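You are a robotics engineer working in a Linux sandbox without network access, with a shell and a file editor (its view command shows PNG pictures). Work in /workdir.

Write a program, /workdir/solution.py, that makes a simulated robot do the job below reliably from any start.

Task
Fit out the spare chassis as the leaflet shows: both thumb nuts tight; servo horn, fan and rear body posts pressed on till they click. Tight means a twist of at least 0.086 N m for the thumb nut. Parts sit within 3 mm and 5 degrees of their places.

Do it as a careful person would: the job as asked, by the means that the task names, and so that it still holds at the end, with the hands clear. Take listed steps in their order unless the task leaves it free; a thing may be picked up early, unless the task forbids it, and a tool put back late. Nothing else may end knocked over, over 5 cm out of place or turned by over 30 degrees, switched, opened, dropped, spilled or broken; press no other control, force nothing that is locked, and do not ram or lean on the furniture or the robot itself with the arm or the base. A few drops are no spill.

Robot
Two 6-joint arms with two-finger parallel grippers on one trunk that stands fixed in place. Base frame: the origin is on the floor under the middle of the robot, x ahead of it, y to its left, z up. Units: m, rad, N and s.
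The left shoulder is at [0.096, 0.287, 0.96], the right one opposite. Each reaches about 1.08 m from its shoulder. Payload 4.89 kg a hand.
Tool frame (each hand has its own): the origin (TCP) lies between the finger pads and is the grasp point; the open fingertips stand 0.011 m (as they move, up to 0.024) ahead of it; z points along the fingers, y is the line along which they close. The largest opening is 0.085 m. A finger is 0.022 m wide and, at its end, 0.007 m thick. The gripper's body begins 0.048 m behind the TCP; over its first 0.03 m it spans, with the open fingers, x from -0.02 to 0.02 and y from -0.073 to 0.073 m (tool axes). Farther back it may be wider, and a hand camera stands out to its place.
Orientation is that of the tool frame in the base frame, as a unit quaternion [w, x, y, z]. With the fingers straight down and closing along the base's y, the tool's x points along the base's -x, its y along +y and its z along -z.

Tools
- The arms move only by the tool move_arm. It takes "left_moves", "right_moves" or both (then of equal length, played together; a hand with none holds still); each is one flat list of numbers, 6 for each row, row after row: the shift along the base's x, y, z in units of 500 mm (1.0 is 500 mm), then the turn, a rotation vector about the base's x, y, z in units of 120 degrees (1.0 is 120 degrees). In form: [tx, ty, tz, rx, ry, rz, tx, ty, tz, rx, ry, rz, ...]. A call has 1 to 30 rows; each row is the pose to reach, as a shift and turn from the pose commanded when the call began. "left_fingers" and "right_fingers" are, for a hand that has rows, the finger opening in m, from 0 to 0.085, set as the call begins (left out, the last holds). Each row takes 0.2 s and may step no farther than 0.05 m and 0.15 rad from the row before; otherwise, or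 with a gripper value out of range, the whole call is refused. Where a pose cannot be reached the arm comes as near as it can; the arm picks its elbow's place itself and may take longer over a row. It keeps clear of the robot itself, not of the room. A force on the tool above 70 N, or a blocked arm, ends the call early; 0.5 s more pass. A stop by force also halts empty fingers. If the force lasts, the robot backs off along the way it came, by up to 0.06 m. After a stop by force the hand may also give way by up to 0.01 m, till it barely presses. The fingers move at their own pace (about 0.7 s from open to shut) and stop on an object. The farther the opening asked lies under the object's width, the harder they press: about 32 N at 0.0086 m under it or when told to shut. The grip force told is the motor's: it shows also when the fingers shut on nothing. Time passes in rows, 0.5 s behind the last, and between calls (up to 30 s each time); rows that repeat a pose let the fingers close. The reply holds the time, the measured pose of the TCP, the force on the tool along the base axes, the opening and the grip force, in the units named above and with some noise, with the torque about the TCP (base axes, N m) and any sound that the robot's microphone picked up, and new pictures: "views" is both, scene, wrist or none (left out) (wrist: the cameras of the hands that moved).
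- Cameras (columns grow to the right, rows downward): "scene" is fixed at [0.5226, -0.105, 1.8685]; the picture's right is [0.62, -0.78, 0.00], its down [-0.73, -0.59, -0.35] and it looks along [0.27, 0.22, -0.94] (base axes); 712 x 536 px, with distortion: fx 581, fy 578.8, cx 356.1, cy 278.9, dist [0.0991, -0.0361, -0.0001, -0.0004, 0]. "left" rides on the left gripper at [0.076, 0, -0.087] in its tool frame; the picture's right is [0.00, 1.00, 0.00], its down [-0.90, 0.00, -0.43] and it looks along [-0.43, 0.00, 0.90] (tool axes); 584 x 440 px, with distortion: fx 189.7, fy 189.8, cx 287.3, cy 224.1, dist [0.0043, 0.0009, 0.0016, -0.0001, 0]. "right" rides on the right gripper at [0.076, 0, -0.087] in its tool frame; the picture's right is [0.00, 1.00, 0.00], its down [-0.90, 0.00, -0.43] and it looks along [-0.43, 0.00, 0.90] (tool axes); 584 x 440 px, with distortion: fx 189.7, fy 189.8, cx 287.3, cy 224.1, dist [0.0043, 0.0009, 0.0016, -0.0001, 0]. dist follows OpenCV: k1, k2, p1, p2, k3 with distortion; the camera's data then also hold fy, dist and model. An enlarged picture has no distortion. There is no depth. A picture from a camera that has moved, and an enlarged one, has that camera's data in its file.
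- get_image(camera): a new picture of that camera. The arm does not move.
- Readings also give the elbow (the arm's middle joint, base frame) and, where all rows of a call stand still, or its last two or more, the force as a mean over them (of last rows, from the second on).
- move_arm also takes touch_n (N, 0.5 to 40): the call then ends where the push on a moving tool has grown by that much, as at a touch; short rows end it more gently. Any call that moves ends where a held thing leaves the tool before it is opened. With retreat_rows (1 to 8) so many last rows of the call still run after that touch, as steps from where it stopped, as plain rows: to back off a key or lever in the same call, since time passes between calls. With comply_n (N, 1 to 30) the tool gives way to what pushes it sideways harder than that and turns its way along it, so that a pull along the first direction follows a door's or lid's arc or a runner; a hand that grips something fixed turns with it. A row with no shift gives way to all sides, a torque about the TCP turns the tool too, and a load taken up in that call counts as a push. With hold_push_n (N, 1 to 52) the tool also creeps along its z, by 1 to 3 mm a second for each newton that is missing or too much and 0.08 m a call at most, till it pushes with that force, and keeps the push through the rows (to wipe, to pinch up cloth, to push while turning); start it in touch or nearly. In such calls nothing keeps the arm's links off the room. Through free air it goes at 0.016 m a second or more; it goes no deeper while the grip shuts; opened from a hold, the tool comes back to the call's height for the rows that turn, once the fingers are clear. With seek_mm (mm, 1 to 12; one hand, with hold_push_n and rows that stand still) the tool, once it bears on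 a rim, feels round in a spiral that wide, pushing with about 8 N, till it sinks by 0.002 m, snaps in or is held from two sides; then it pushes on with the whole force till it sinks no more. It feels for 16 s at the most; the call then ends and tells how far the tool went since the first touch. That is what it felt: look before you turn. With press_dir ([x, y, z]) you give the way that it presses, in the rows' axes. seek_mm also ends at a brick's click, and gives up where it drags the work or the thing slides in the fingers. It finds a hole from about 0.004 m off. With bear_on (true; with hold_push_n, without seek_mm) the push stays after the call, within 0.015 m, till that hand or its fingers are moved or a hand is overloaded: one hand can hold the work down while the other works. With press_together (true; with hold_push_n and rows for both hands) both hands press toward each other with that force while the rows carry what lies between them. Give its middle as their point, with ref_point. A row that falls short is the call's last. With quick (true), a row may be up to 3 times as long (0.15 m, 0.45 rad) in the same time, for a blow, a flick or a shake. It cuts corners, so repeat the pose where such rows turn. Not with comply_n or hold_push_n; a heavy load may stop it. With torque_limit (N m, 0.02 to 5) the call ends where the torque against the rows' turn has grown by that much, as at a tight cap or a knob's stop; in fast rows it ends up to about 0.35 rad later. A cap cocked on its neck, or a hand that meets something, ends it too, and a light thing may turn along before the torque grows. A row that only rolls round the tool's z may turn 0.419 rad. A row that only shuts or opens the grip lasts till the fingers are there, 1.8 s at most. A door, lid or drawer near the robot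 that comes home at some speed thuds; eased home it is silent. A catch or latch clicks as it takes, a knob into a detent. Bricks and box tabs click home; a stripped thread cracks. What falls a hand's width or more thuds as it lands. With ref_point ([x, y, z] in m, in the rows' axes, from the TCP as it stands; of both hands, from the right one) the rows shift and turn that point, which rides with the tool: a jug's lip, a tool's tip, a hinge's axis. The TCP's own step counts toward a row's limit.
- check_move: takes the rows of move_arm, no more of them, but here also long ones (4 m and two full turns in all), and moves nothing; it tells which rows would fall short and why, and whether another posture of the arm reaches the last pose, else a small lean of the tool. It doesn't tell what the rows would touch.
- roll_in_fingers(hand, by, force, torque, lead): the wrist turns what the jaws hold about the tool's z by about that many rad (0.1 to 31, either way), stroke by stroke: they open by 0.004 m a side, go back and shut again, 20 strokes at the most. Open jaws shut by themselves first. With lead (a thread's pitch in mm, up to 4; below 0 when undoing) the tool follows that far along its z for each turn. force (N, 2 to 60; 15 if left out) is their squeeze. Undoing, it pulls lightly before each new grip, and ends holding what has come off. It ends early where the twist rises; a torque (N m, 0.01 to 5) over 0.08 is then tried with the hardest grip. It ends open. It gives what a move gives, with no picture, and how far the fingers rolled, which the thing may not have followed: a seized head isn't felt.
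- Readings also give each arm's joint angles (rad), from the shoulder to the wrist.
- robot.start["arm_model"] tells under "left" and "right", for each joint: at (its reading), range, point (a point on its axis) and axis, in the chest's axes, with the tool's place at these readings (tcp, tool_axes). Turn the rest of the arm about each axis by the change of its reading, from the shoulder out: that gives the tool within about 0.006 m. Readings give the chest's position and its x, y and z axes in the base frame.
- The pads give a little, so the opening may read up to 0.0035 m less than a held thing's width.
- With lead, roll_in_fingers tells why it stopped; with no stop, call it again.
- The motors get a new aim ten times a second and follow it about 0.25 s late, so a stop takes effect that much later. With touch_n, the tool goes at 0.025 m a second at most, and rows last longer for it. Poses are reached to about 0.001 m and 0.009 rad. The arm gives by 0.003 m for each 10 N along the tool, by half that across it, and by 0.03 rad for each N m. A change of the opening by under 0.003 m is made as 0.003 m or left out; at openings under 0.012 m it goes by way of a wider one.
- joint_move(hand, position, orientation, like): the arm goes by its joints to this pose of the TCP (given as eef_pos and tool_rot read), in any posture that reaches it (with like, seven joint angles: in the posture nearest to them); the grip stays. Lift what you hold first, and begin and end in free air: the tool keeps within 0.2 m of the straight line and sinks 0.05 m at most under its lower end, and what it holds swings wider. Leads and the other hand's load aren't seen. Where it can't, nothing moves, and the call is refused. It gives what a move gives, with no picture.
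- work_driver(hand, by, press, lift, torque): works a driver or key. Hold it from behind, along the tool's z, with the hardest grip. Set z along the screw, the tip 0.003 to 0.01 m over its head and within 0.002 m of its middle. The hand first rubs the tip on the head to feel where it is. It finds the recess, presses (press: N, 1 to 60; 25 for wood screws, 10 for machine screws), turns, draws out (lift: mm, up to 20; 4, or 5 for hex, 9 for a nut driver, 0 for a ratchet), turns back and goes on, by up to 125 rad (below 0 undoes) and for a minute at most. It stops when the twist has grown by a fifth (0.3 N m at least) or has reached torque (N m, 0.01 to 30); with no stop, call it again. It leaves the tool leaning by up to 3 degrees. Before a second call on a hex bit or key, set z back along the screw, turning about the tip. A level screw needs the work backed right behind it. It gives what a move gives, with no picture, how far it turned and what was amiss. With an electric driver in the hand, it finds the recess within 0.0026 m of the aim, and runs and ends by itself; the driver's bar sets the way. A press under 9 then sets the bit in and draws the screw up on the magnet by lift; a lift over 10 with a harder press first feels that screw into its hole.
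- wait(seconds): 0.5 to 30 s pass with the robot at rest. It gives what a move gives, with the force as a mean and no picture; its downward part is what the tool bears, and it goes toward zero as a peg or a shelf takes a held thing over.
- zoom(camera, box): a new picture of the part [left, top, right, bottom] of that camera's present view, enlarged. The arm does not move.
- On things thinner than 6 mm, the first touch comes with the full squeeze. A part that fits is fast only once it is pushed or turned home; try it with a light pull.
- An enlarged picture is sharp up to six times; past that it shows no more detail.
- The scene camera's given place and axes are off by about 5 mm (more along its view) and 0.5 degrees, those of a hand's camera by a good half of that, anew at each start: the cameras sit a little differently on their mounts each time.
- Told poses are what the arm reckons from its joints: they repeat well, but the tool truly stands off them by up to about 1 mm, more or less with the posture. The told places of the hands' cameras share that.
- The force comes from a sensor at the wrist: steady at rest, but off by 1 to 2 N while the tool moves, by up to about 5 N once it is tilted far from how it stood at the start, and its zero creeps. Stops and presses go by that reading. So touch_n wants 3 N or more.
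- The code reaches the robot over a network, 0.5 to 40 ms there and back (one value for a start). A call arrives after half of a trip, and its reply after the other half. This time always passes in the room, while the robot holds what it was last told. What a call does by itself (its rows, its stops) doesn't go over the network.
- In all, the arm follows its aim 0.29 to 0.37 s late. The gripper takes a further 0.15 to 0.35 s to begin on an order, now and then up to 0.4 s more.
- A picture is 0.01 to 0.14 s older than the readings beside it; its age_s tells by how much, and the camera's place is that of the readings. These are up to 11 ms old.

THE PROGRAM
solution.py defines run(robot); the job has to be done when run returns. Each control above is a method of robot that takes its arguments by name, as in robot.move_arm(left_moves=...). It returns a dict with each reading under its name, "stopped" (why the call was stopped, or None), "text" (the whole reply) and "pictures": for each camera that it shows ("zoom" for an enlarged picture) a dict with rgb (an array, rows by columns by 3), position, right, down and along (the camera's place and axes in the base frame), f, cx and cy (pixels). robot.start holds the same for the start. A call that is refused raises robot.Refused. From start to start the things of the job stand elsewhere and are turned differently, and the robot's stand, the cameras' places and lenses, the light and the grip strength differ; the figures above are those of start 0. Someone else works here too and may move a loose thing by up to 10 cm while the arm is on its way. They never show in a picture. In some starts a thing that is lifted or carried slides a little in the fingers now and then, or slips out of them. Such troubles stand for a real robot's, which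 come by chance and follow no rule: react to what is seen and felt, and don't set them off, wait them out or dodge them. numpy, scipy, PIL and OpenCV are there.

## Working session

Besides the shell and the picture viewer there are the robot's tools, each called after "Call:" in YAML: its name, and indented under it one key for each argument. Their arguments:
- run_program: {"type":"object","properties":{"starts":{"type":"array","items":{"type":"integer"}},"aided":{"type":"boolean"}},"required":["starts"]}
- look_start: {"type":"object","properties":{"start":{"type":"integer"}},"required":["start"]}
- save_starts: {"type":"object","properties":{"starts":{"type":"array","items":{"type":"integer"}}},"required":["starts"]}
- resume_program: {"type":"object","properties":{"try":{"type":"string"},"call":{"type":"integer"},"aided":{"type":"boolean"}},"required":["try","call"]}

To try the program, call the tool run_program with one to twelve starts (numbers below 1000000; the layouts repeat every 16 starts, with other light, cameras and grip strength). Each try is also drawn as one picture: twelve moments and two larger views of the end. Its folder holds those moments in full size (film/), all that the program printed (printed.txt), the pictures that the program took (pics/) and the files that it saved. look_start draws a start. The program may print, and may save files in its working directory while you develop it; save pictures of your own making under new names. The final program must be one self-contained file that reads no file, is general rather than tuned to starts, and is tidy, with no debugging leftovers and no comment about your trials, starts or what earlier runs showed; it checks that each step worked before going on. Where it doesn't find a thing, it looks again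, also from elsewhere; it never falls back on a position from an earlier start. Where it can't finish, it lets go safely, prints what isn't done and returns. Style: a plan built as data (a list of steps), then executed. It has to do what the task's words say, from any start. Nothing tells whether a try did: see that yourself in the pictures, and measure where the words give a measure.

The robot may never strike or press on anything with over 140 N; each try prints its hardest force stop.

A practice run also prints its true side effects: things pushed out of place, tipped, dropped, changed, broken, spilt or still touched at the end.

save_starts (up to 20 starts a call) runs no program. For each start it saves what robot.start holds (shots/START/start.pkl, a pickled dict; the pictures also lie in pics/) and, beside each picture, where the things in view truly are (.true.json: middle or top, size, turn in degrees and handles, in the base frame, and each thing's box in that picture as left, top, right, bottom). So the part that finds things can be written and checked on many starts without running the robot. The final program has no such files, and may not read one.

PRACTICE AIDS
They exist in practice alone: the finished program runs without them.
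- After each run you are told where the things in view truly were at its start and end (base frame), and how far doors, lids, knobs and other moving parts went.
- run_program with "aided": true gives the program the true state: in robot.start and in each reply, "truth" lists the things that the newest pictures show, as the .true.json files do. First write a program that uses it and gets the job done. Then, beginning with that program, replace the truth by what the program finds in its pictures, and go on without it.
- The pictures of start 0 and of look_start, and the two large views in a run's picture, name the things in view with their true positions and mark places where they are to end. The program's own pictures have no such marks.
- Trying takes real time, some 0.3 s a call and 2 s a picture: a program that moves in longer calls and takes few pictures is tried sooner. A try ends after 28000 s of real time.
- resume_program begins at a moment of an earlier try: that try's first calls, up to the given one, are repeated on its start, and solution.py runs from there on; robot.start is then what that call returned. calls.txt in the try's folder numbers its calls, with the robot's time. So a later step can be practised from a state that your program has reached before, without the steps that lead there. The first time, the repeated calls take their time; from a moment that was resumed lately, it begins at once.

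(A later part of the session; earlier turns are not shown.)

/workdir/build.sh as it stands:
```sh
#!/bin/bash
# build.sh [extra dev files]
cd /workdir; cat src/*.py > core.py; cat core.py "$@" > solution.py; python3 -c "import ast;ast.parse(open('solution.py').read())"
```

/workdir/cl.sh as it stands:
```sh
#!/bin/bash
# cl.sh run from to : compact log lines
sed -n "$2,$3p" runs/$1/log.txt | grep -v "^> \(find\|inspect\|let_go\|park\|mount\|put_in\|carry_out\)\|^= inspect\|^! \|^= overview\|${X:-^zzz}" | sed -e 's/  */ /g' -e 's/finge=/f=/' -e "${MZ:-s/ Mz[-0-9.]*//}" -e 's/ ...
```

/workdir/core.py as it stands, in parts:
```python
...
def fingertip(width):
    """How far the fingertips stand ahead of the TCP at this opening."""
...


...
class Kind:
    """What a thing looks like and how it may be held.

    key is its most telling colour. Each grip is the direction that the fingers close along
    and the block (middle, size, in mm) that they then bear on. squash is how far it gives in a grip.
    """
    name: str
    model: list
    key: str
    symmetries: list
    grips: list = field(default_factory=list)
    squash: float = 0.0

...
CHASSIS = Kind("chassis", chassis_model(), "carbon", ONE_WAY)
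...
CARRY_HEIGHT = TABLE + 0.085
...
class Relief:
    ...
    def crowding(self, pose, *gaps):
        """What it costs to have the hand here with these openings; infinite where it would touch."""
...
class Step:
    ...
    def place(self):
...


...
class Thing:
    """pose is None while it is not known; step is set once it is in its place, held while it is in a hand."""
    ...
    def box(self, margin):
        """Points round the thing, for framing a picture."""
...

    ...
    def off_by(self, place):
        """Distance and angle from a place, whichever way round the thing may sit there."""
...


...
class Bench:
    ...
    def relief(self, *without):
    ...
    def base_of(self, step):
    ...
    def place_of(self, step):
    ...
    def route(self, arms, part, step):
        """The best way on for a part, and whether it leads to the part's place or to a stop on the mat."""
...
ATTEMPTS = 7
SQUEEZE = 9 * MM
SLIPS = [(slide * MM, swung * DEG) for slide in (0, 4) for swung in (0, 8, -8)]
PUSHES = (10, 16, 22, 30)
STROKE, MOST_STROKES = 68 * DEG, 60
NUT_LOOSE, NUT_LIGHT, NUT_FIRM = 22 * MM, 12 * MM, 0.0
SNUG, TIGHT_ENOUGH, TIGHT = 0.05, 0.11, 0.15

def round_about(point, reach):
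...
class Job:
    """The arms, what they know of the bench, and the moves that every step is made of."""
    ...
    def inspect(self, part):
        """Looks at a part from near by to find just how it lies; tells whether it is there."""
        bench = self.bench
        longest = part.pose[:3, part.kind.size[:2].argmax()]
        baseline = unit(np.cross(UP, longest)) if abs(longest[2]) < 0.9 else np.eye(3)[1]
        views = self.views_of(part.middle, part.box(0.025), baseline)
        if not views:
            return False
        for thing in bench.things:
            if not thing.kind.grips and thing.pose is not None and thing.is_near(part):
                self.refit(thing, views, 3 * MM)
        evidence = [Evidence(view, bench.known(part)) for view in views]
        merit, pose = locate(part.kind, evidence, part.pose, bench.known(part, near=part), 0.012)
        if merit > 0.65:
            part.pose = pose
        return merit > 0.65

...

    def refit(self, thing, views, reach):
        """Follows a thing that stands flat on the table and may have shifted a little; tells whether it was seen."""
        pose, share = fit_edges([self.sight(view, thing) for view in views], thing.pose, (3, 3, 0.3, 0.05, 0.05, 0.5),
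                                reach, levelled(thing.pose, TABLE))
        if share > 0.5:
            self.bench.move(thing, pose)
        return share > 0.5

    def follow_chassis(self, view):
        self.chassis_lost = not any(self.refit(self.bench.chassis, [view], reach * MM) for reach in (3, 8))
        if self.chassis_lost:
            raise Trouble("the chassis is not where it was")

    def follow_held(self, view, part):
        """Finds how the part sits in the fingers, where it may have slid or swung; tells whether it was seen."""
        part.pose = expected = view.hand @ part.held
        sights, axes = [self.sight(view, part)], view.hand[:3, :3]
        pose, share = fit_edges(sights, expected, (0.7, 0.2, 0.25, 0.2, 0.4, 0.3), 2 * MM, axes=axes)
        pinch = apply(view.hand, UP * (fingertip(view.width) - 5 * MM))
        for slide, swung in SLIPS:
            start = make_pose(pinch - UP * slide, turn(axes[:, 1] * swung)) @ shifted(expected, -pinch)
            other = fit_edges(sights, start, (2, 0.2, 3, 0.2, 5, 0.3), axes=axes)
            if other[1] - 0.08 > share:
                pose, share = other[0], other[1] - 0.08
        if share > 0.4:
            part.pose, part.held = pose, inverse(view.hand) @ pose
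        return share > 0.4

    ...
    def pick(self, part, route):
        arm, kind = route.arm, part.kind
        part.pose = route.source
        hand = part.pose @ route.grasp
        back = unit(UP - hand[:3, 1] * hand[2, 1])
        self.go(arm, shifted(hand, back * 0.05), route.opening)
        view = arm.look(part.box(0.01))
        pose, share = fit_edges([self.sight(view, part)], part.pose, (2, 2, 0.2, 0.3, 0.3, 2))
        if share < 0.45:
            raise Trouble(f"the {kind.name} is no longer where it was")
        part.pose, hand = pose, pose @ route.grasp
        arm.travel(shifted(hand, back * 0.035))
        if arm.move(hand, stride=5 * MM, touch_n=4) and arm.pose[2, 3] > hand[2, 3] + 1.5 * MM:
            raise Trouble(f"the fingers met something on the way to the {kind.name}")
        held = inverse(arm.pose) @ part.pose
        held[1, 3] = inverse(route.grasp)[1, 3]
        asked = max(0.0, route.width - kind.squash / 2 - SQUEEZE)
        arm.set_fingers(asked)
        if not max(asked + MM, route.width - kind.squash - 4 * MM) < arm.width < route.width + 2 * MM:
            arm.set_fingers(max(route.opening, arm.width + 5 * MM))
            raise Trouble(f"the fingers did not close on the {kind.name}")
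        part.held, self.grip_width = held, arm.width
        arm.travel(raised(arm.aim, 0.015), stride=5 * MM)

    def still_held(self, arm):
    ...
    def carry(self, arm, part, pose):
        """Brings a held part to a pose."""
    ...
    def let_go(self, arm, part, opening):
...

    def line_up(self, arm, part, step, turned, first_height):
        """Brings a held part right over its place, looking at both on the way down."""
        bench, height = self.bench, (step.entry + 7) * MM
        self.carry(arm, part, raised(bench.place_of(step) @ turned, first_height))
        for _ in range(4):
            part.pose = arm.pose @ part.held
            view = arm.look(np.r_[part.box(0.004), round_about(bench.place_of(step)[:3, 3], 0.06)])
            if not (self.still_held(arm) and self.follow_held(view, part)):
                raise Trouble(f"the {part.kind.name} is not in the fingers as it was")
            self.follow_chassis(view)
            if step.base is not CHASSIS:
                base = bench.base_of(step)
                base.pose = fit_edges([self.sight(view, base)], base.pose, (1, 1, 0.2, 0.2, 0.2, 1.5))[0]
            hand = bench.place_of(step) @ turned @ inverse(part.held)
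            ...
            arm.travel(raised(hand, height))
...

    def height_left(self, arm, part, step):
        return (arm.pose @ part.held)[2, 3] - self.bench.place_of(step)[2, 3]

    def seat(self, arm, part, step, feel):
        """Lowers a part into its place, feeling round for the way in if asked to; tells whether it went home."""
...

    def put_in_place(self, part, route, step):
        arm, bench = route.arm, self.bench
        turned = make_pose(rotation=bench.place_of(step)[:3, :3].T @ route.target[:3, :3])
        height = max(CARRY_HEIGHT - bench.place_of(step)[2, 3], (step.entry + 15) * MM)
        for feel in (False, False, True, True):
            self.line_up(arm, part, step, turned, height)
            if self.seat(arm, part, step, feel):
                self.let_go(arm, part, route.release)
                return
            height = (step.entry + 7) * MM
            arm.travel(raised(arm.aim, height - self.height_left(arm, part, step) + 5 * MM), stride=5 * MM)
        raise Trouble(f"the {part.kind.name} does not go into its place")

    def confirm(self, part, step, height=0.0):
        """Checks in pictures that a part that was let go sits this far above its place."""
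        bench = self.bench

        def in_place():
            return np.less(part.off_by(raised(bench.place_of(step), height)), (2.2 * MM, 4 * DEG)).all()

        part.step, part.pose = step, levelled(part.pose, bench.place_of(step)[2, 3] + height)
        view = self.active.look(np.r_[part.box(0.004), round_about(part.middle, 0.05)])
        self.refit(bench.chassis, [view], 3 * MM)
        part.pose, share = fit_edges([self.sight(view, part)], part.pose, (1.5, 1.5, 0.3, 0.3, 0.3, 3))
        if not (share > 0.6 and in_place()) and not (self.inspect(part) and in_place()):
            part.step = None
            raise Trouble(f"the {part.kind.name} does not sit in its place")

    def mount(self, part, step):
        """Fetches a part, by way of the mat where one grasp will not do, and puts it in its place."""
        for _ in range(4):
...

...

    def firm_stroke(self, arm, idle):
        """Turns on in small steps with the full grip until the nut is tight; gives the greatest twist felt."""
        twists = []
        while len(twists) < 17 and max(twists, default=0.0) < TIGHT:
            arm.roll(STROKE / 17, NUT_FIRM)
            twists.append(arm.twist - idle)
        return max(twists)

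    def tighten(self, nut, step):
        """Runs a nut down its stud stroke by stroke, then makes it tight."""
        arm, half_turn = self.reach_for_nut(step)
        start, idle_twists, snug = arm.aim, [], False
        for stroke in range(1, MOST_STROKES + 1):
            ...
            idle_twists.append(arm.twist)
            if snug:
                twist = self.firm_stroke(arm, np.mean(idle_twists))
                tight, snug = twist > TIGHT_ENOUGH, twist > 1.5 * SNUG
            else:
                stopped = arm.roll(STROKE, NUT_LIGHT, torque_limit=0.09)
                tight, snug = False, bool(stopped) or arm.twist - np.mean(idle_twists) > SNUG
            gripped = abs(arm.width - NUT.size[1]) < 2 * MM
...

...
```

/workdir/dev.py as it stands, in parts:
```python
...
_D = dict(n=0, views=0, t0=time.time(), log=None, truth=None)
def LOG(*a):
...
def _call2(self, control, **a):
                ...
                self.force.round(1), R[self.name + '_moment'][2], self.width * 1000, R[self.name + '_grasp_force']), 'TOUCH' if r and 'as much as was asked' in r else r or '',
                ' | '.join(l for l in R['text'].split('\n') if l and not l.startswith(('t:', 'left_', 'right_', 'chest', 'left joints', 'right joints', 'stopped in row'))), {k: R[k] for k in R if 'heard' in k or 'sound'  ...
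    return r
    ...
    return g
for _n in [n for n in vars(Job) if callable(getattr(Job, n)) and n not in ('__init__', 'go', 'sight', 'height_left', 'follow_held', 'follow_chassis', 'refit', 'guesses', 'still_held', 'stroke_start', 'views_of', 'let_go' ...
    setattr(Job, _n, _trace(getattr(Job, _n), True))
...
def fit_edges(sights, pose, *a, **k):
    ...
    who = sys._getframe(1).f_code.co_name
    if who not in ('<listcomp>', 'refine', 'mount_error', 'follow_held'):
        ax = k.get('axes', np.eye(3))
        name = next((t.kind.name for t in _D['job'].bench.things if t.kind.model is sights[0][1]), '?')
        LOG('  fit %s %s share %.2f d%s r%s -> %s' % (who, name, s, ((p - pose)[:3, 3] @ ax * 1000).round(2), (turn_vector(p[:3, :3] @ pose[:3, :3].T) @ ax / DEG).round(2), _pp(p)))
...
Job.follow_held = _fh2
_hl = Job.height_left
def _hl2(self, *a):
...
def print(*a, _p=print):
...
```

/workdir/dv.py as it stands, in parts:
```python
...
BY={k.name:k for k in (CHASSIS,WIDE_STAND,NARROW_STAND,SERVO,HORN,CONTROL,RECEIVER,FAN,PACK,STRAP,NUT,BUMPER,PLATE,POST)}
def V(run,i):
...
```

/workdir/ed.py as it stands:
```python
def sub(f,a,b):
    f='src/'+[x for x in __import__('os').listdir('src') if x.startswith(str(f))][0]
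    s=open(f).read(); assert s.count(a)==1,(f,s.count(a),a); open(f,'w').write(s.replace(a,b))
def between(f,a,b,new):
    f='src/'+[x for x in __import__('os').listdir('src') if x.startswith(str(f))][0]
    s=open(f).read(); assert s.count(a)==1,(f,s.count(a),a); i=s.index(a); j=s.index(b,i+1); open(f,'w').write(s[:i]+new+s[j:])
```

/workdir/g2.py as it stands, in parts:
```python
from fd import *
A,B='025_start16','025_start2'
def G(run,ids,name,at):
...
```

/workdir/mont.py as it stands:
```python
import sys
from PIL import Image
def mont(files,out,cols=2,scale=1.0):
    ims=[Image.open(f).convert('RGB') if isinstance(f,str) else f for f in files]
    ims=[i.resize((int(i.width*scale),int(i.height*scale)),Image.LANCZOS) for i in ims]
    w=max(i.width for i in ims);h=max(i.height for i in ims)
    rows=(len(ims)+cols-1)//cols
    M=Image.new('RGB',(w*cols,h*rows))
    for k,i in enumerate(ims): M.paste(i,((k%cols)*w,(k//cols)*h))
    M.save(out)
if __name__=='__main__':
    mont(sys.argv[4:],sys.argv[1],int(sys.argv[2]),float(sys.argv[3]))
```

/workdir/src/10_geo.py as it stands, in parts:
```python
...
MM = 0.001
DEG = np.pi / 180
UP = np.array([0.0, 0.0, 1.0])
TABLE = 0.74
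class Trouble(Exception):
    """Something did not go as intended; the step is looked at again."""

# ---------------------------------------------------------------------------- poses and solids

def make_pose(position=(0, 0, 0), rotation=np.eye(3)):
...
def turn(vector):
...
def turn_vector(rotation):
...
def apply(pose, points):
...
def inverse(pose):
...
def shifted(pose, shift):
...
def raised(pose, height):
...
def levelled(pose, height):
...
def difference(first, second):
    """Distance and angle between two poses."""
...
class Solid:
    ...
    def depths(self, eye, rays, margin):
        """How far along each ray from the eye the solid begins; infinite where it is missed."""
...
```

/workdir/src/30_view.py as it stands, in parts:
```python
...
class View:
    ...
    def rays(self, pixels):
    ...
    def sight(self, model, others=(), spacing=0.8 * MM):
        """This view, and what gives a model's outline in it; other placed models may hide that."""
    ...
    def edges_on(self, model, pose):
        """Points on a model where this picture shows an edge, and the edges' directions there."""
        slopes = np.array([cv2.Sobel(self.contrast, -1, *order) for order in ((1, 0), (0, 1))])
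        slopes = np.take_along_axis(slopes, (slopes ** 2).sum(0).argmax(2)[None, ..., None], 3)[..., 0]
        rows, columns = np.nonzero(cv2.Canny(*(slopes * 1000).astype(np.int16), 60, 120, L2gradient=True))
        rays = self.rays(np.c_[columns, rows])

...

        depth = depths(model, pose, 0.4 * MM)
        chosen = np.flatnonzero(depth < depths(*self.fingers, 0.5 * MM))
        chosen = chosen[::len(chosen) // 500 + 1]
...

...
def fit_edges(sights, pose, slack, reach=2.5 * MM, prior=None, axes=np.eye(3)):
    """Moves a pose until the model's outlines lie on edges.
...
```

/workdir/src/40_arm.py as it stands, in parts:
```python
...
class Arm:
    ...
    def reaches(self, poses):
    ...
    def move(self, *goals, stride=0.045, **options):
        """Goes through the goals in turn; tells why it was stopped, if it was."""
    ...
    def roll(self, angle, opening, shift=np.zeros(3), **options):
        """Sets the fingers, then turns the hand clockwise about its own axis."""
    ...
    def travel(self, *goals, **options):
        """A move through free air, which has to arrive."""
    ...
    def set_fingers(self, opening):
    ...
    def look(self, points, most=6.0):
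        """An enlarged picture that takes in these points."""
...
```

View /workdir/v/a.png

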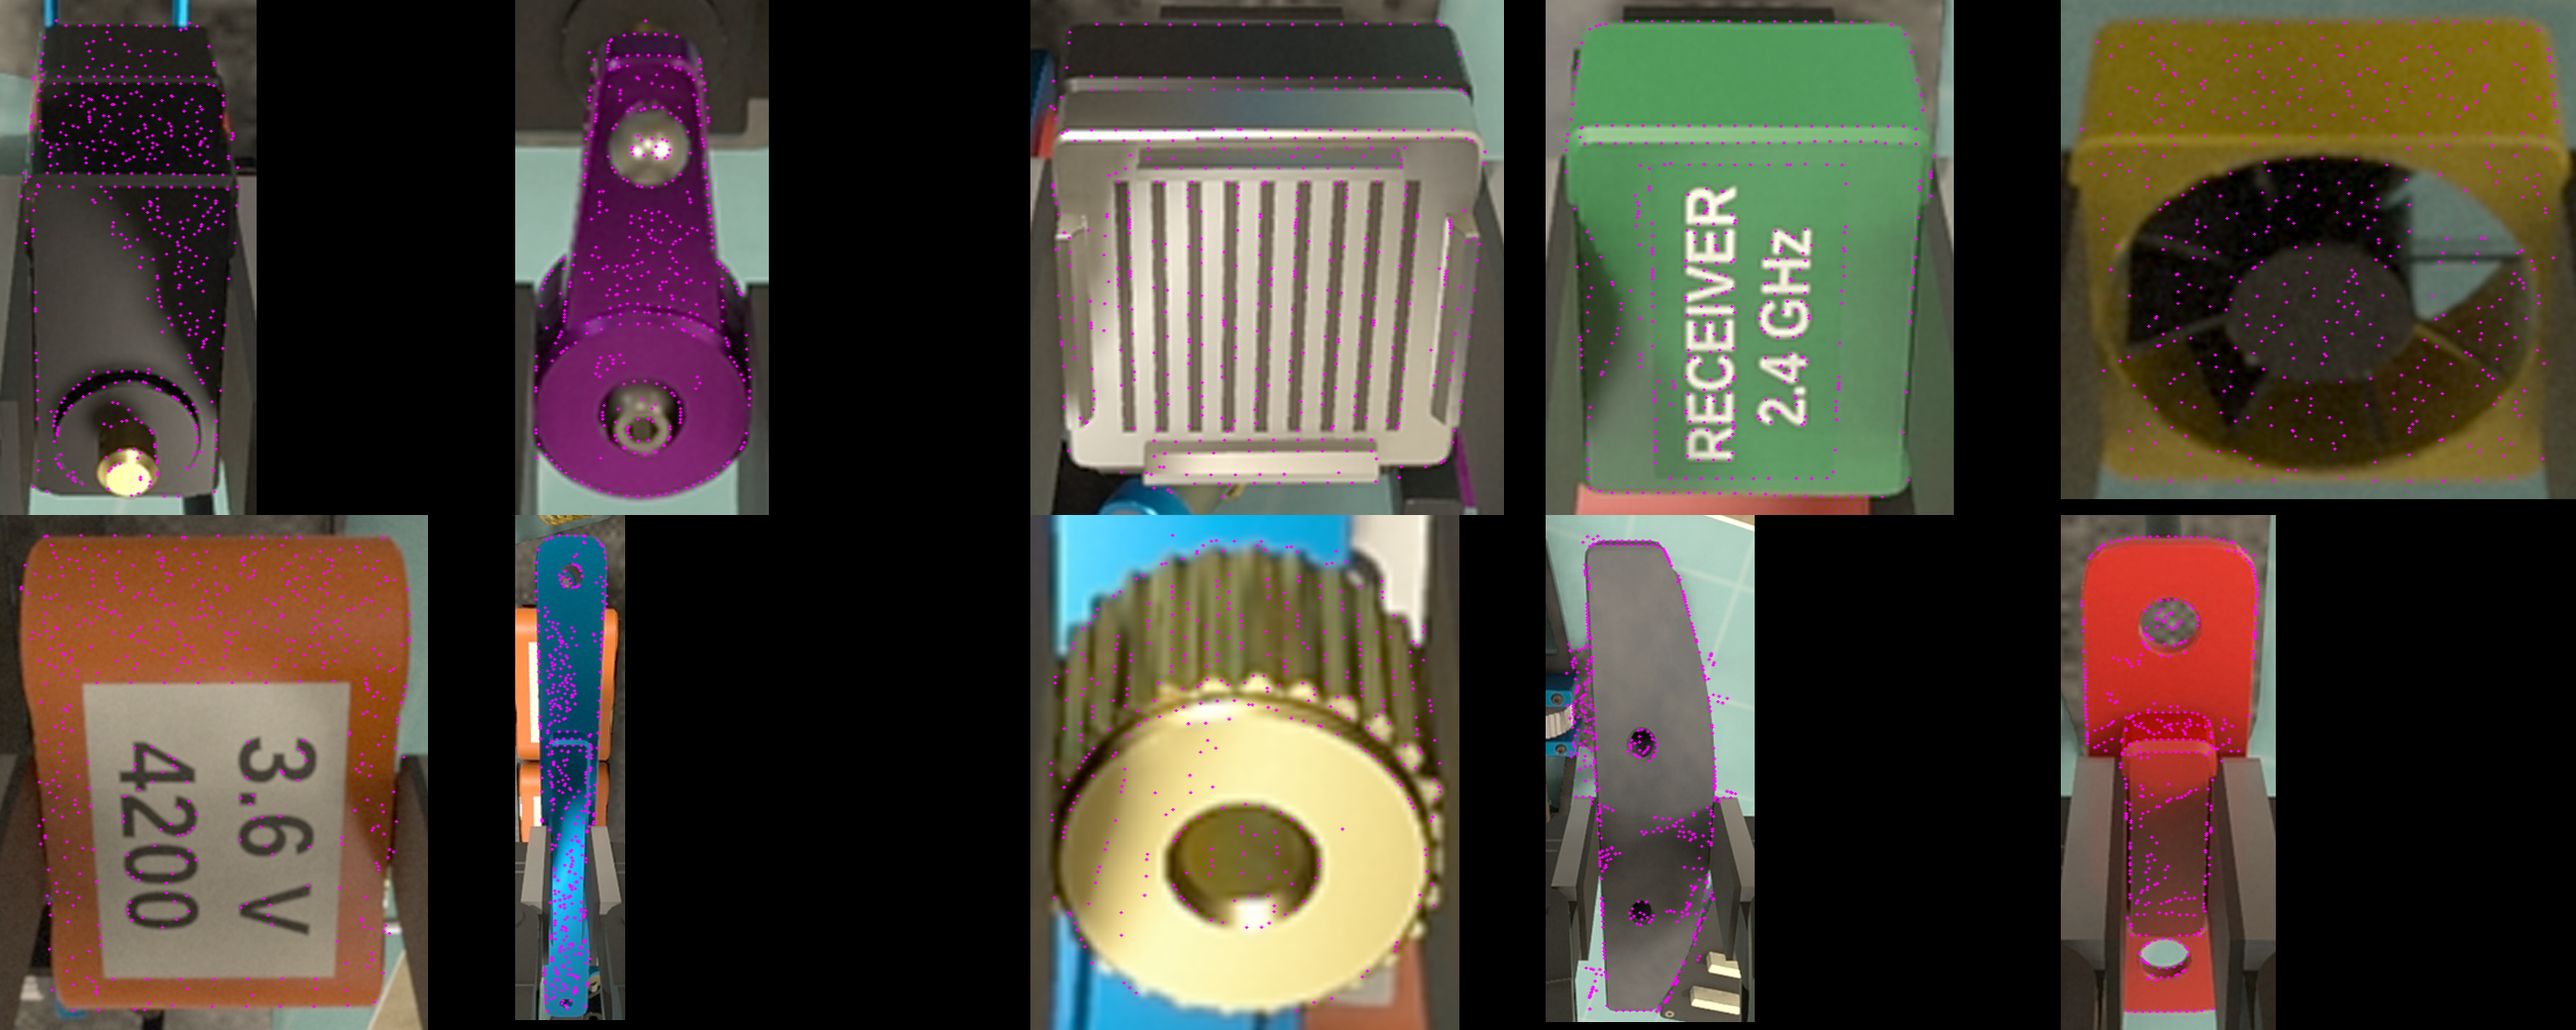

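```bash
cd /workdir && python3 - <<'E'
from ed import *
between(30,'        slopes = np.array([cv2.Sobel','        rays = self.rays(np.c_[columns','''        smooth = cv2.GaussianBlur(self.contrast, (0, 0), 1.2)
        slopes = np.array([cv2.Sobel(smooth, -1, *order) for order in ((1, 0), (0, 1))])
        slopes = np.take_along_axis(slopes, (slopes ** 2).sum(0).argmax(2)[None, ..., None], 3)[..., 0]
        rows, columns = np.nonzero(cv2.Canny(*(slopes * 1000).astype(np.int16), 130, 260, L2gradient=True))
''')
sub(30,'np.flatnonzero(depth < depths(*self.fingers, 0.5 * MM))','np.flatnonzero(depth + 2 * MM < depths(*self.fingers, 0.5 * MM))')
between(70,'    def follow_held(self, view, part):','    # ----------------','''    def learn_held(self, view, part):
        """Notes how a part that was just gripped sits in the fingers, and the edges that show on it."""
        part.pose = view.hand @ part.held
        if not part.kind.squash:
            pose, share = fit_edges([self.sight(view, part)], part.pose, SETTLING, 1.5 * MM, axes=view.hand[:3, :3])
            part.pose = pose if share > 0.5 else part.pose
        part.held, part.edges = inverse(view.hand) @ part.pose, view.edges_on(part.kind.model, part.pose)
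        if len(part.edges[0]) < 30:
            raise Trouble(f"the {part.kind.name} does not show in the fingers")

    def follow_held(self, view, part):
        """Finds how the part sits in the fingers, where it may have slid or swung; tells whether it was seen."""
        part.pose = expected = view.hand @ part.held
        sights, axes = [(view, lambda pose: part.edges)], view.hand[:3, :3]
        pose, share = fit_edges(sights, expected, SETTLING, 1 * MM, axes=axes)
        pinch = apply(view.hand, UP * (fingertip(view.width) - 5 * MM))
        for slide, swung in SLIPS:
            start = make_pose(pinch - UP * slide, turn(axes[:, 1] * swung)) @ shifted(expected, -pinch)
            other = fit_edges(sights, start, SLIPPING, 1.5 * MM, axes=axes)
            if other[1] - 0.1 > share:
                pose, share = other[0], other[1] - 0.1
        if share > 0.4:
            part.pose, part.held = pose, inverse(view.hand) @ pose
        return share > 0.4

''')
sub(70,'''SLIPS = [(slide * MM, swung * DEG) for slide in (0, 4) for swung in (0, 8, -8)]''',
'''SETTLING, SLIPPING = (0.5, 0.3, 0.15, 0.2, 0.3, 0.4), (0.7, 0.3, 2, 0.2, 3, 0.4)
SLIPS = [(slide * MM, swung * DEG) for slide in (0, 2, 4, 6, 9) for swung in (0, 6, -6)]''')
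E
./build.sh; cat > t11.py <<'E'
from dv import *
import time
job=Job.__new__(Job)
for run,pairs in (('025_start16',((27,28),(45,46),(45,48),(76,77),(82,83),(88,89),(94,95),(108,109),(114,115),(141,142),(176,177))),('025_start2',((22,23),(48,49),(61,62),(69,71),(123,124),(129,130)))):
  for a,b in pairs:
    v,w=V(run,a),V(run,b);n,h=[(n,h) for n,p,h,s in v.things if h is not None][0];k=BY[n]
    E=v.edges_on(k.model,v.hand@h);print(n.split()[-1],len(E[0]),'%.2f'%fit_edges([(w,lambda p:E)],w.hand@h,SETTLING,MM,axes=w.hand[:3,:3])[1],end=': ')
    for dx,dz,r in ((0,0,0),(0,1.5,0),(0,3,0),(0,7,0),(1.5,0,0),(0,2,4),(0,0,-10)):
        pin=UP*(fingertip(w.width)-5*MM);h0=make_pose(pin-np.array([dx,0,dz])*MM,turn([0,r*DEG,0]))@shifted(h,-pin)
        t=Thing(k,held=h0,edges=E);ok=job.follow_held(w,t);d=(apply(t.held,k.middle)-apply(h,k.middle))*1000
        print('%s%.1f,%.1f,%.0f°'%('' if ok else 'LOST ',d[0],d[2],turn_vector(t.held[:3,:3]@h[:3,:3].T)[1]/DEG),end=' | ')
    print()
E
export OMP_NUM_THREADS=1; time python3 t11.py
```

```text
servo 430 0.91: -0.0,-0.0,-0° | 0.7,-1.3,-0° | 0.0,-0.1,-0° | -0.0,-0.1,-0° | -0.1,0.0,-0° | -0.1,-0.0,-0° | -0.2,0.1,-0° | 
horn 354 0.88: 0.0,-0.0,0° | 0.9,-1.4,0° | 0.3,-0.5,1° | 0.4,-0.6,0° | -0.1,0.1,-0° | 0.6,-0.8,1° | -0.1,0.2,-0° | 
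horn 354 0.39: 0.0,-0.2,3° | 0.7,-4.3,-4° | 0.8,-4.5,-4° | 0.8,-4.6,-4° | -0.1,-3.3,-5° | 1.0,-4.8,-3° | 0.6,2.4,-10° | 
control 441 0.97: -0.0,-0.0,-0° | 0.8,-1.3,-0° | -0.1,0.1,-0° | -0.0,-0.0,-0° | -0.2,0.2,-0° | -0.0,0.0,-0° | -0.1,0.1,-0° | 
receiver 392 0.97: 0.1,-0.0,-0° | 1.0,-1.3,0° | 0.5,-0.6,0° | 0.4,-0.4,0° | 0.2,-0.1,0° | 0.5,-0.6,0° | -0.1,0.2,-0° | 
fan 466 0.91: 0.0,-0.0,0° | 0.9,-1.3,0° | 0.5,-0.5,1° | 0.5,-0.5,1° | -0.0,0.1,-0° | 0.4,-0.5,0° | -0.0,0.0,0° | 
pack 460 0.88: 0.0,-0.0,0° | 0.9,-1.2,0° | 0.4,-0.4,0° | 0.4,-0.4,0° | 0.3,-0.3,0° | 0.4,-0.4,0° | -0.1,0.1,-0° | 
strap 461 0.81: 0.0,-0.0,0° | 0.0,-1.4,-0° | -0.0,0.1,-0° | -0.0,0.0,0° | -0.0,0.0,0° | -0.0,0.1,-0° | -0.0,0.1,-0° | 
nut 394 0.78: 0.1,-0.0,-0° | 1.0,-1.4,-0° | -0.1,-0.2,-2° | -0.7,0.8,-1° | -0.1,0.1,-0° | -0.6,0.7,-1° | -0.4,0.3,-2° | 
bumper 397 0.80: 0.0,0.0,0° | 0.0,0.0,0° | 0.0,0.0,0° | 0.0,0.0,0° | -0.0,0.1,0° | 0.0,0.0,0° | -0.0,0.1,-0° | 
plate 354 0.95: -0.0,0.0,-0° | 0.8,-1.2,0° | -0.1,0.1,-0° | -0.1,0.1,-0° | -0.2,0.3,-0° | -0.1,0.1,-0° | -0.2,0.3,-0° | 
servo 476 0.91: 0.0,-0.0,-0° | 0.8,-1.2,0° | 0.1,-0.1,-0° | 0.1,-0.1,-0° | 0.1,-0.1,0° | 0.2,-0.3,0° | -0.1,0.0,-0° | 
control 463 0.96: -0.0,0.0,0° | 1.0,-1.2,0° | 0.1,-0.1,0° | 0.3,-0.3,0° | -0.2,0.2,-0° | 0.2,-0.3,0° | -0.6,-0.2,-2° | 
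fan 449 0.90: -0.0,-0.0,-0° | 0.9,-1.3,0° | -0.4,0.4,-1° | 0.0,-0.2,-0° | -0.1,0.1,-0° | -0.2,0.1,-0° | -0.5,0.4,-1° | 
fan 464 0.86: 0.1,0.0,0° | 1.0,-1.3,0° | 0.2,-0.1,0° | 0.2,-0.1,0° | -0.0,0.1,0° | 1.8,-1.9,4° | -0.1,0.3,0° | 
strap 458 0.79: 0.0,-0.1,-0° | 0.2,-1.4,-0° | -0.2,-3.0,-0° | 0.1,-0.3,-0° | 0.0,-0.2,-0° | 0.1,-0.3,-0° | 0.0,-0.2,-0° | 
nut 392 0.86: 0.1,0.0,-0° | 1.1,-1.4,-0° | 0.2,-0.2,-0° | -0.0,-0.0,-1° | -0.1,0.1,-0° | 0.3,-0.1,2° | -0.4,0.4,-1° | 
real	0m48.562s
user	0m48.145s
sys	0m0.416s
```

```bash
cd /workdir && grep -h "finge=0.0285" runs/025_start*/log.txt | cut -c1-130; grep -B3 -A8 "did not close on the foam" runs/025_start2/log.txt | head -14 | cut -c1-150;  MZ="s/F\[.*\] Mz/Mz/" ./cl.sh 025_start2 1200 1312 | grep -v "f=0.022\|f=0.012 .*Mz-\?0.0[0-2] .*g1. {" | sed -e 's/ -> \[[^]]*\]//g' -e 's/ {.heard.: .snap.}//g' -e 's/torqu=0.09//g' | cut -c1-70 | tr '\n' '|'
```

```text
  #765 1431s move 2 finge=0.0285 -> [1027.8  532.2  765.9] L38 F[-2.   0.1 -1.9] Mz0.12 w32.0 g12   {'heard': 'snap'}
  #786 1463s move 2 finge=0.0285 -> [881.4 370.3 778.8] L0 F[-0.6 -0.3  4.2] Mz-0.01 w31.7 g13   {'heard': 'snap'}
  #809 1497s move 2 finge=0.0285 -> [859.9 370.  778.1] L8 F[-0.2 -0.4  5.5] Mz-0.01 w32.0 g12   {'heard': 'snap'}
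  #832 1532s move 2 finge=0.0285 -> [860.2 370.3 777.2] L8 F[ 0.4 -0.1  2.7] Mz0.00 w31.7 g13   {'heard': 'snap'}
  #855 1568s move 2 finge=0.0285 -> [860.7 370.4 778.1] L0 F[-0.7 -0.1  2.6] Mz0.00 w32.0 g12   {'heard': 'snap'}
  #878 1604s move 2 finge=0.0285 -> [859.9 369.9 777.9] L0 F[-0.1  0.2  3.9] Mz-0.01 w31.7 g13   {'heard': 'snap'}
  #901 1639s move 2 finge=0.0285 -> [861.2 369.4 777.3] L7 F[-0.2 -0.3  3.5] Mz-0.02 w32.0 g12   {'heard': 'snap'}
  #924 1674s move 2 finge=0.0285 -> [860.3 369.7 777.7] L8 F[-0.9 -0.1  5.4] Mz-0.01 w31.7 g12   {'heard': 'snap'}
  #891 1690s move 2 finge=0.0285 -> [860.2 563.9 780.1] L0 F[-0.7 -0.5  3.3] Mz-0.03 w31.6 g14   {'heard': 'pop'}
  #914 1726s move 2 finge=0.0285 -> [880.  130.7 778.3] L0 F[ 0.1 -1.   2.4] Mz-0.03 w31.6 g13   {'heard': 'pop'}
  #937 1761s move 2 finge=0.0285 -> [880.7 130.3 777.8] L8 F[ 0.2 -0.8  2.4] Mz-0.02 w31.6 g14   {'heard': 'pop'}
  #963 1812s move 2 finge=0.0285 -> [ 680.6 -191.1  778.3] L0 F[ 0.1 -0.6  2. ] Mz-0.03 w31.6 g14   {'heard': 'pop'}
  #988 1858s move 2 finge=0.0285 -> [ 679.5 -188.6  778.1] L7 F[ 0.9 -0.2  4.4] Mz0.03 w31.6 g13   {'heard': 'pop'}
  #1013 1906s move 2 finge=0.0285 -> [ 700.6 -190.3  779.3] L0 F[-0.8 -0.3  4.3] Mz-0.04 w31.6 g14   {'heard': 'pop'}
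  #1038 1952s move 2 finge=0.0285 -> [ 679.5 -189.4  777.7] L0 F[1.1 0.4 0.6] Mz0.01 w28.3 g0   {'heard': 'pop'}
  #1037 1951s move 7 touch=4 -> [ 679.5 -189.4  777.7] L0 F[1.3 0.3 0.6] Mz0.00 w54.3 g0   {'heard': 'pop'}
  #1038 1952s move 2 finge=0.0285 -> [ 679.5 -189.4  777.7] L0 F[1.1 0.4 0.6] Mz0.01 w28.3 g0   {'heard': 'pop'}
  #1039 1954s move 2 finge=0.054 -> [ 679.6 -189.4  777.8] L0 F[1.5 0.3 0.7] Mz0.01 w54.3 g0   {'heard': 'pop'}
! pick the fingers did not close on the foam bumper
! mount the fingers did not close on the foam bumper
PRINT At the foam bumper: the fingers did not close on the foam bumper.
! carry_out the foam bumper could not be fitted
> finish 
  #1040 1957s move 13 -> [ 549.7 -499.7 1099.8] L0 F[1.4 0.4 0.9] Mz-0.01 w54.3 g0   {'heard': 'pop'}
STATE 14 call 1040
> finish 
VERDICT servo 0,-0,-0 y0 T0; horn 0,-0,-2 y-1 T0; **control 1,-1,3 y-90 T9; receiver -0,-1,-0 y0 T0; **fan 8,-179,-21 y0 T0; pack 0,-1,-1 y0 T0; pack 
PRINT  **control 1,-1,3 y-90 T9; **fan 8,-179,-21 y0 T0; **bumper -284,-14,-3 y10 T0; **plate 309,-216,-25 y-66 T0; **post -490,-164,-27 y0 T0; **post
PRINT failed ['fan', 'foam bumper'] real 3047 cpu 509 robot 1957 calls 1040
 #778 1508s m5  f=0.012 Mz-0.03 w16.0 g20 {'heard': 'pop'}| view 143 zoom 2.6| ~chassis 0.96 d[ 0.12 -0.21 -0.09] r[ 0. -0. 0.14] T0.0 y89.7| #782 1513s m5  f=0.012 Mz-0.03 w16.0 g18 {'heard': 'pop'}| #784 1517s m5  f=0.012 Mz-0.03 w15.7 g19 {'heard': 'pop'}| #794 1538s m5  f=0.012 Mz-0.05 w15.7 g19 {'heard': 'pop'}| #796 1543s m5  f=0.012 Mz-0.04 w16.0 g19 {'heard': 'pop'}| #798 1547s m5  f=0.012 Mz-0.01 w16.0 g20 {'heard': 'pop'}| #800 1551s m5  f=0.012 Mz-0.03 w15.7 g19 {'heard': 'pop'}| #802 1556s m5  f=0.012 Mz-0.03 w15.7 g19 {'heard': 'pop'}| view 144 zoom 2.6| ~chassis 0.95 d[ 0.23 -0.11 0.08] r[0.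 0. 0.02] T0.0 y89.7| #814 1578s m5  f=0.012 Mz-0.03 w15.7 g18 {'heard': 'pop'}| #820 1591s m5  f=0.012 Mz-0.06 w15.7 g18 stopped in row 4 (left hand)|> firm_stroke left -0.0338| #822 1594s m2 f=0.0 Mz0.01 w16.0 g40 {'heard': 'pop'}| #823 1595s m2 f=0.0 Mz0.01 w16.0 g40 {'heard': 'pop'}| #824 1596s m2 f=0.0 Mz-0.02 w16.0 g40 {'heard': 'pop'}| #825 1597s m2 f=0.0 Mz-0.01 w16.0 g40 {'heard': 'pop'}| #826 1599s m2 f=0.0 Mz-0.05 w16.0 g40 {'heard': 'pop'}| #827 1600s m2 f=0.0 Mz0.01 w16.0 g40 {'heard': 'pop'}| #828 1601s m2 f=0.0 Mz-0.02 w16.0 g40 {'heard': 'pop'}| #829 1602s m2 f=0.0 Mz0.01 w16.0 g40 {'heard': 'pop'}| #830 1603s m2 f=0.0 Mz0.03 w16.0 g40 {'heard': 'pop'}| #831 1604s m2 f=0.0 Mz0.03 w16.0 g40 {'heard': 'pop'}| #832 1605s m2 f=0.0 Mz-0.01 w16.0 g40 {'heard': 'pop'}| #833 1606s m2 f=0.0 Mz0.02 w16.0 g40 {'heard': 'pop'}| #834 1607s m2 f=0.0 Mz0.01 w16.0 g40 {'heard': 'pop'}| #835 1608s m2 f=0.0 Mz0.02 w16.0 g40 {'heard': 'pop'}| #836 1609s m2 f=0.0 Mz0.02 w16.0 g40 {'heard': 'pop'}| #837 1610s m2 f=0.0 Mz-0.01 w16.0 g40 {'heard': 'pop'}| #838 1611s m2 f=0.0 Mz-0.01 w16.0 g40 {'heard': 'pop'}|= firm_stroke left -0.0338 -> 0.0638 | #840 1617s m5  f=0.012 Mz-0.10 w15.7 g18 stopped in row 5 (left hand)|> firm_stroke left -0.0338| #842 1620s m2 f=0.0 Mz0.00 w16.0 g40 {'heard': 'pop'}| #843 1621s m2 f=0.0 Mz0.02 w16.0 g40 {'heard': 'pop'}| #844 1622s m2 f=0.0 Mz0.03 w16.0 g40 {'heard': 'pop'}| #845 1623s m2 f=0.0 Mz0.05 w16.0 g39 {'heard': 'pop'}| #846 1624s m2 f=0.0 Mz-0.06 w16.0 g39 {'heard': 'pop'}| #847 1626s m2 f=0.0 Mz0.03 w16.0 g40 {'heard': 'pop'}| #848 1626s m2 f=0.0 Mz0.04 w16.0 g40 {'heard': 'pop'}| #849 1628s m2 f=0.0 Mz0.05 w16.0 g40 {'heard': 'pop'}| #850 1629s m2 f=0.0 Mz0.06 w16.0 g39 {'heard': 'pop'}| #851 1630s m2 f=0.0 Mz0.05 w16.0 g40 {'heard': 'pop'}|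 #852 1631s m2 f=0.0 Mz0.07 w16.0 g40 {'heard': 'pop'}| #853 1632s m2 f=0.0 Mz0.05 w16.0 g40 {'heard': 'pop'}| #854 1633s m2 f=0.0 Mz0.07 w16.0 g39 {'heard': 'pop'}| #855 1634s m2 f=0.0 Mz0.04 w16.0 g40 {'heard': 'pop'}| #856 1635s m2 f=0.0 Mz0.07 w16.0 g40 {'heard': 'pop'}| #857 1636s m2 f=0.0 Mz0.05 w16.0 g40 {'heard': 'pop'}| #858 1637s m2 f=0.0 Mz0.04 w16.0 g40 {'heard': 'pop'}|= firm_stroke left -0.0338 -> 0.104 |> firm_stroke left -0.034| #860 1641s m2 f=0.0 Mz0.09 w15.7 g40 {'heard': 'pop'}| #861 1642s m2 f=0.0 Mz0.06 w15.7 g40 {'heard': 'pop'}| #862 1643s m2 f=0.0 Mz0.09 w15.7 g40 {'heard': 'pop'}| #863 1644s m2 f=0.0 Mz0.11 w15.7 g40 {'heard': 'pop'}| #864 1645s m2 f=0.0 Mz0.04 w15.7 g40 {'heard': 'pop'}| #865 1646s m2 f=0.0 Mz0.08 w15.7 g40 {'heard': 'pop'}| #866 1647s m2 f=0.0 Mz0.05 w15.7 g40 {'heard': 'pop'}| #867 1648s m2 f=0.0 Mz0.06 w15.7 g40 {'heard': 'pop'}| #868 1649s m2 f=0.0 Mz0.05 w15.7 g40 {'heard': 'pop'}| #869 1650s m2 f=0.0 Mz0.11 w15.7 g40 {'heard': 'pop'}| #870 1651s m2 f=0.0 Mz0.06 w15.7 g40 {'heard': 'pop'}| #871 1652s m2 f=0.0 Mz0.09 w15.7 g40 {'heard': 'pop'}| #872 1653s m2 f=0.0 Mz0.10 w15.7 g39 {'heard': 'pop'}| #873 1654s m2 f=0.0 Mz0.08 w15.7 g40 {'heard': 'pop'}| #874 1656s m2 f=0.0 Mz0.18 w15.7 g40 {'heard': 'pop'}|= firm_stroke left -0.034 -> 0.214 | #876 1658s m3 Mz-0.04 w21.6 g0 {'heard': 'pop'}|> confirm nut rear nut| view 145 zoom 3.7| ~chassis 0.90 d[-1.26 -0.31 0.04] r[ 0.01 -0. -0.2 ] T0.0 y89.5| fit confirm nut 0.89 d[ 0.3 0.13 -0.02] r[-0.02 -0.02 0.04] T0.9 y-41|STATE 10 call 878|
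```

```bash
cd /workdir && python3 - <<'E'
from ed import *
sub(70,'SQUEEZE = 9 * MM','SQUEEZE = 20 * MM')
sub(70,'for slide in (0, 2, 4, 6, 9) for','for slide in (0, 2, 4, 6, 9, -2, -5) for')
sub(70,'SNUG, TIGHT_ENOUGH, TIGHT = 0.05, 0.11, 0.15','SNUG, TIGHT_ENOUGH, TIGHT = 0.05, 0.11, 0.14')
sub(20,'squash is how far it gives in a grip.','squash is how far a soft part is squeezed.')
sub(70,'''        asked = max(0.0, route.width - kind.squash / 2 - SQUEEZE)
        arm.set_fingers(asked)
        if not max(asked + MM, route.width - kind.squash - 4 * MM) < arm.width < route.width + 2 * MM:
''','''        arm.set_fingers(route.width - (kind.squash or SQUEEZE))
        if not -max(4 * MM, kind.squash - MM) < arm.width - route.width < 2 * MM:
''')
sub(70,'''        part.held, self.grip_width = held, arm.width
''','''        part.held, self.grip_width = held, arm.width
        self.learn_held(arm.look(part.box(0.004), 3.2), part)
''')
sub(70,'''        if merit > 0.65:
            part.pose = pose
        return merit > 0.65''','''        if merit > 0.5:
            part.pose = pose
        return merit > 0.5''')
between(70,'    def refit(self, thing, views, reach):','    def learn_held','''    def refit(self, thing, views, reach):
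        """Follows a thing that lies level and may have shifted a little; tells whether it was seen."""
        height = self.bench.place_of(thing.step)[2, 3] if thing.step else TABLE
        pose, share = fit_edges([self.sight(view, thing) for view in views], thing.pose, (3, 3, 0.3, 0.05, 0.05, 1),
                                reach, levelled(thing.pose, height))
        if share > 0.5:
            self.bench.move(thing, pose)
        return share > 0.5

    def follow_chassis(self, *views):
        self.chassis_lost = not any(self.refit(self.bench.chassis, views, reach * MM) for reach in (3, 8))
        if self.chassis_lost:
            raise Trouble("the chassis is not where it was")

''')
between(70,'    def line_up(self','    def height_left','''    def line_up(self, arm, part, step, turned):
        """Brings a held part right over its place, looking at both on the way down."""
        bench, height, views = self.bench, (step.entry + 7) * MM, []
        clear = max(CARRY_HEIGHT - bench.place_of(step)[2, 3], height + (35 if step.base is not CHASSIS else 8) * MM)
        self.carry(arm, part, raised(bench.place_of(step) @ turned, clear))
        while len(views) < 4:
            part.pose = arm.pose @ part.held
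            views.append(arm.look(np.r_[part.box(0.004), round_about(bench.place_of(step)[:3, 3], 0.06)]))
            if not (self.still_held(arm) and self.follow_held(views[-1], part)):
                raise Trouble(f"the {part.kind.name} is not in the fingers as it was")
            self.follow_chassis(views[-1])
            if step.base is not CHASSIS:
                self.refit(bench.base_of(step), views, 2 * MM)
            hand = bench.place_of(step) @ turned @ inverse(part.held)
            if not arm.reaches(hand) or bench.relief(part).crowding(raised(hand, (step.proud + 1.5) * MM), arm.width) == np.inf:
                raise Trouble(f"the fingers have no room as they now hold the {part.kind.name}")
            arm.travel(raised(hand, height))
            if np.less(difference(views[-1].hand, raised(hand, height)), (0.004, 0.03)).all():
                return
        raise Trouble(f"the {part.kind.name} could not be lined up")

''')
between(70,'    def put_in_place(self','    def mount(self','''    def put_in_place(self, part, route, step):
        arm = route.arm
        turned = make_pose(rotation=self.bench.place_of(step)[:3, :3].T @ route.target[:3, :3])
        for feel in (False, False, True, True):
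            self.line_up(arm, part, step, turned)
            if self.seat(arm, part, step, feel):
                self.let_go(arm, part, route.release)
                return
            arm.travel(raised(arm.aim, (step.entry + 12) * MM - self.height_left(arm, part, step)), stride=5 * MM)
        raise Trouble(f"the {part.kind.name} does not go into its place")

    def confirm(self, part, step, height=0.0):
        """Checks in pictures that a part that was let go sits this far above its place."""
        bench = self.bench

        def in_place(leeway):
            return np.less(part.off_by(raised(bench.place_of(step), height)), (3 * MM * leeway, 5 * DEG * leeway)).all()

        part.step, part.pose = step, levelled(part.pose, bench.place_of(step)[2, 3] + height)
        view = self.active.look(np.r_[part.box(0.004), round_about(part.middle, 0.05)])
        self.refit(bench.chassis, [view], 3 * MM)
        starts = part.pose, shifted(part.pose, (raised(bench.place_of(step), height) - part.pose)[:3, 3])
        part.pose, share = max((fit_edges([self.sight(view, part)], start, (1.5, 1.5, 0.3, 0.3, 0.3, 3), 1.5 * MM)
                                for start in starts), key=lambda fit: fit[1])
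        if not (share > 0.6 and in_place(0.8)):
            if not (self.inspect(part) and in_place(2 if step.fastening == "click" else 1)):
                part.step = None
                raise Trouble(f"the {part.kind.name} does not sit in its place")

''')
between(70,'    def firm_stroke(self','    def tighten','''    def firm_stroke(self, arm, idle):
        """Turns on in small steps with the full grip until the nut is tight; gives the greatest steady twist felt."""
        twists, steady = [0.0, 0.0], 0.0
        while len(twists) < 17 and steady < TIGHT:
            arm.roll(STROKE / 15, NUT_FIRM)
            twists.append(arm.twist - idle)
            steady = max(steady, np.mean(twists[-3:]))
        return steady

''')
sub(70,'''        start, idle_twists, snug = arm.aim, [], False''','''        start, idle_twists, snug, twist = arm.aim, [], False, 0.0''')
sub(70,'''            if snug:
                twist = self.firm_stroke(arm, np.mean(idle_twists))
                tight, snug = twist > TIGHT_ENOUGH, twist > 1.5 * SNUG
''','''            idle = np.mean(idle_twists[-15:])
            if snug:
                before, twist = twist, self.firm_stroke(arm, idle)
                tight, snug = twist >= TIGHT or min(before, twist) > TIGHT_ENOUGH, twist > SNUG
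''')
sub(70,'arm.twist - np.mean(idle_twists) > SNUG','arm.twist - idle > 1.3 * SNUG')
s=open('dev.py').read()
s=s.replace("""name = next((t.kind.name for t in _D['job'].bench.things if t.kind.model is sights[0][1]), '?')""",
"""L = sys._getframe(1).f_locals; name = (L.get('thing') or L.get('part')).kind.name""")
s=s.replace("""'refine', 'mount_error', 'follow_held'):""","""'refine', 'mount_error', 'follow_held', '<genexpr>'):""")
s=s.replace(""", {k: R[k] for k in R if 'heard' in k or 'sound' in k and R[k]} or '')""",")")
s=s.replace("""'let_go', 'park', 'carry')]""","""'let_go', 'park', 'carry', 'learn_held')]""")
s=s.replace("_hl = Job.height_left","""_cf = Job.confirm
def _cf2(self, part, step, height=0.0):
    _D['shares'] = []
    try: _cf(self, part, step, height)
    finally:
        d, a = part.off_by(raised(self.bench.place_of(step), height)); LOG('  confirmed', step.name, 'shares', np.round(_D['shares'][1:3], 2), 'off %.1f %.1f' % (d / MM, a / DEG))
Job.confirm = _cf2
_hl = Job.height_left""")
open('dev.py','w').write(s)
E
./build.sh dev.py o.py && grep -n "def heard\|clicked" src/*.py | head
```

```text
src/40_arm.py:26:        self.clicked = False
src/40_arm.py:74:        self.clicked |= any(line.startswith("heard") and ("snap" in line or "click" in line)
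src/70_job.py:280:            return arm.clicked if step.fastening == "click" else self.height_left(arm, part, step) < (step.proud + 1.8) * MM
src/70_job.py:282:        arm.clicked = False
```

```bash
cd /workdir && echo "ATTEMPTS = 4" > o.py && ./build.sh dev.py o.py
```

```text
(no output)
```

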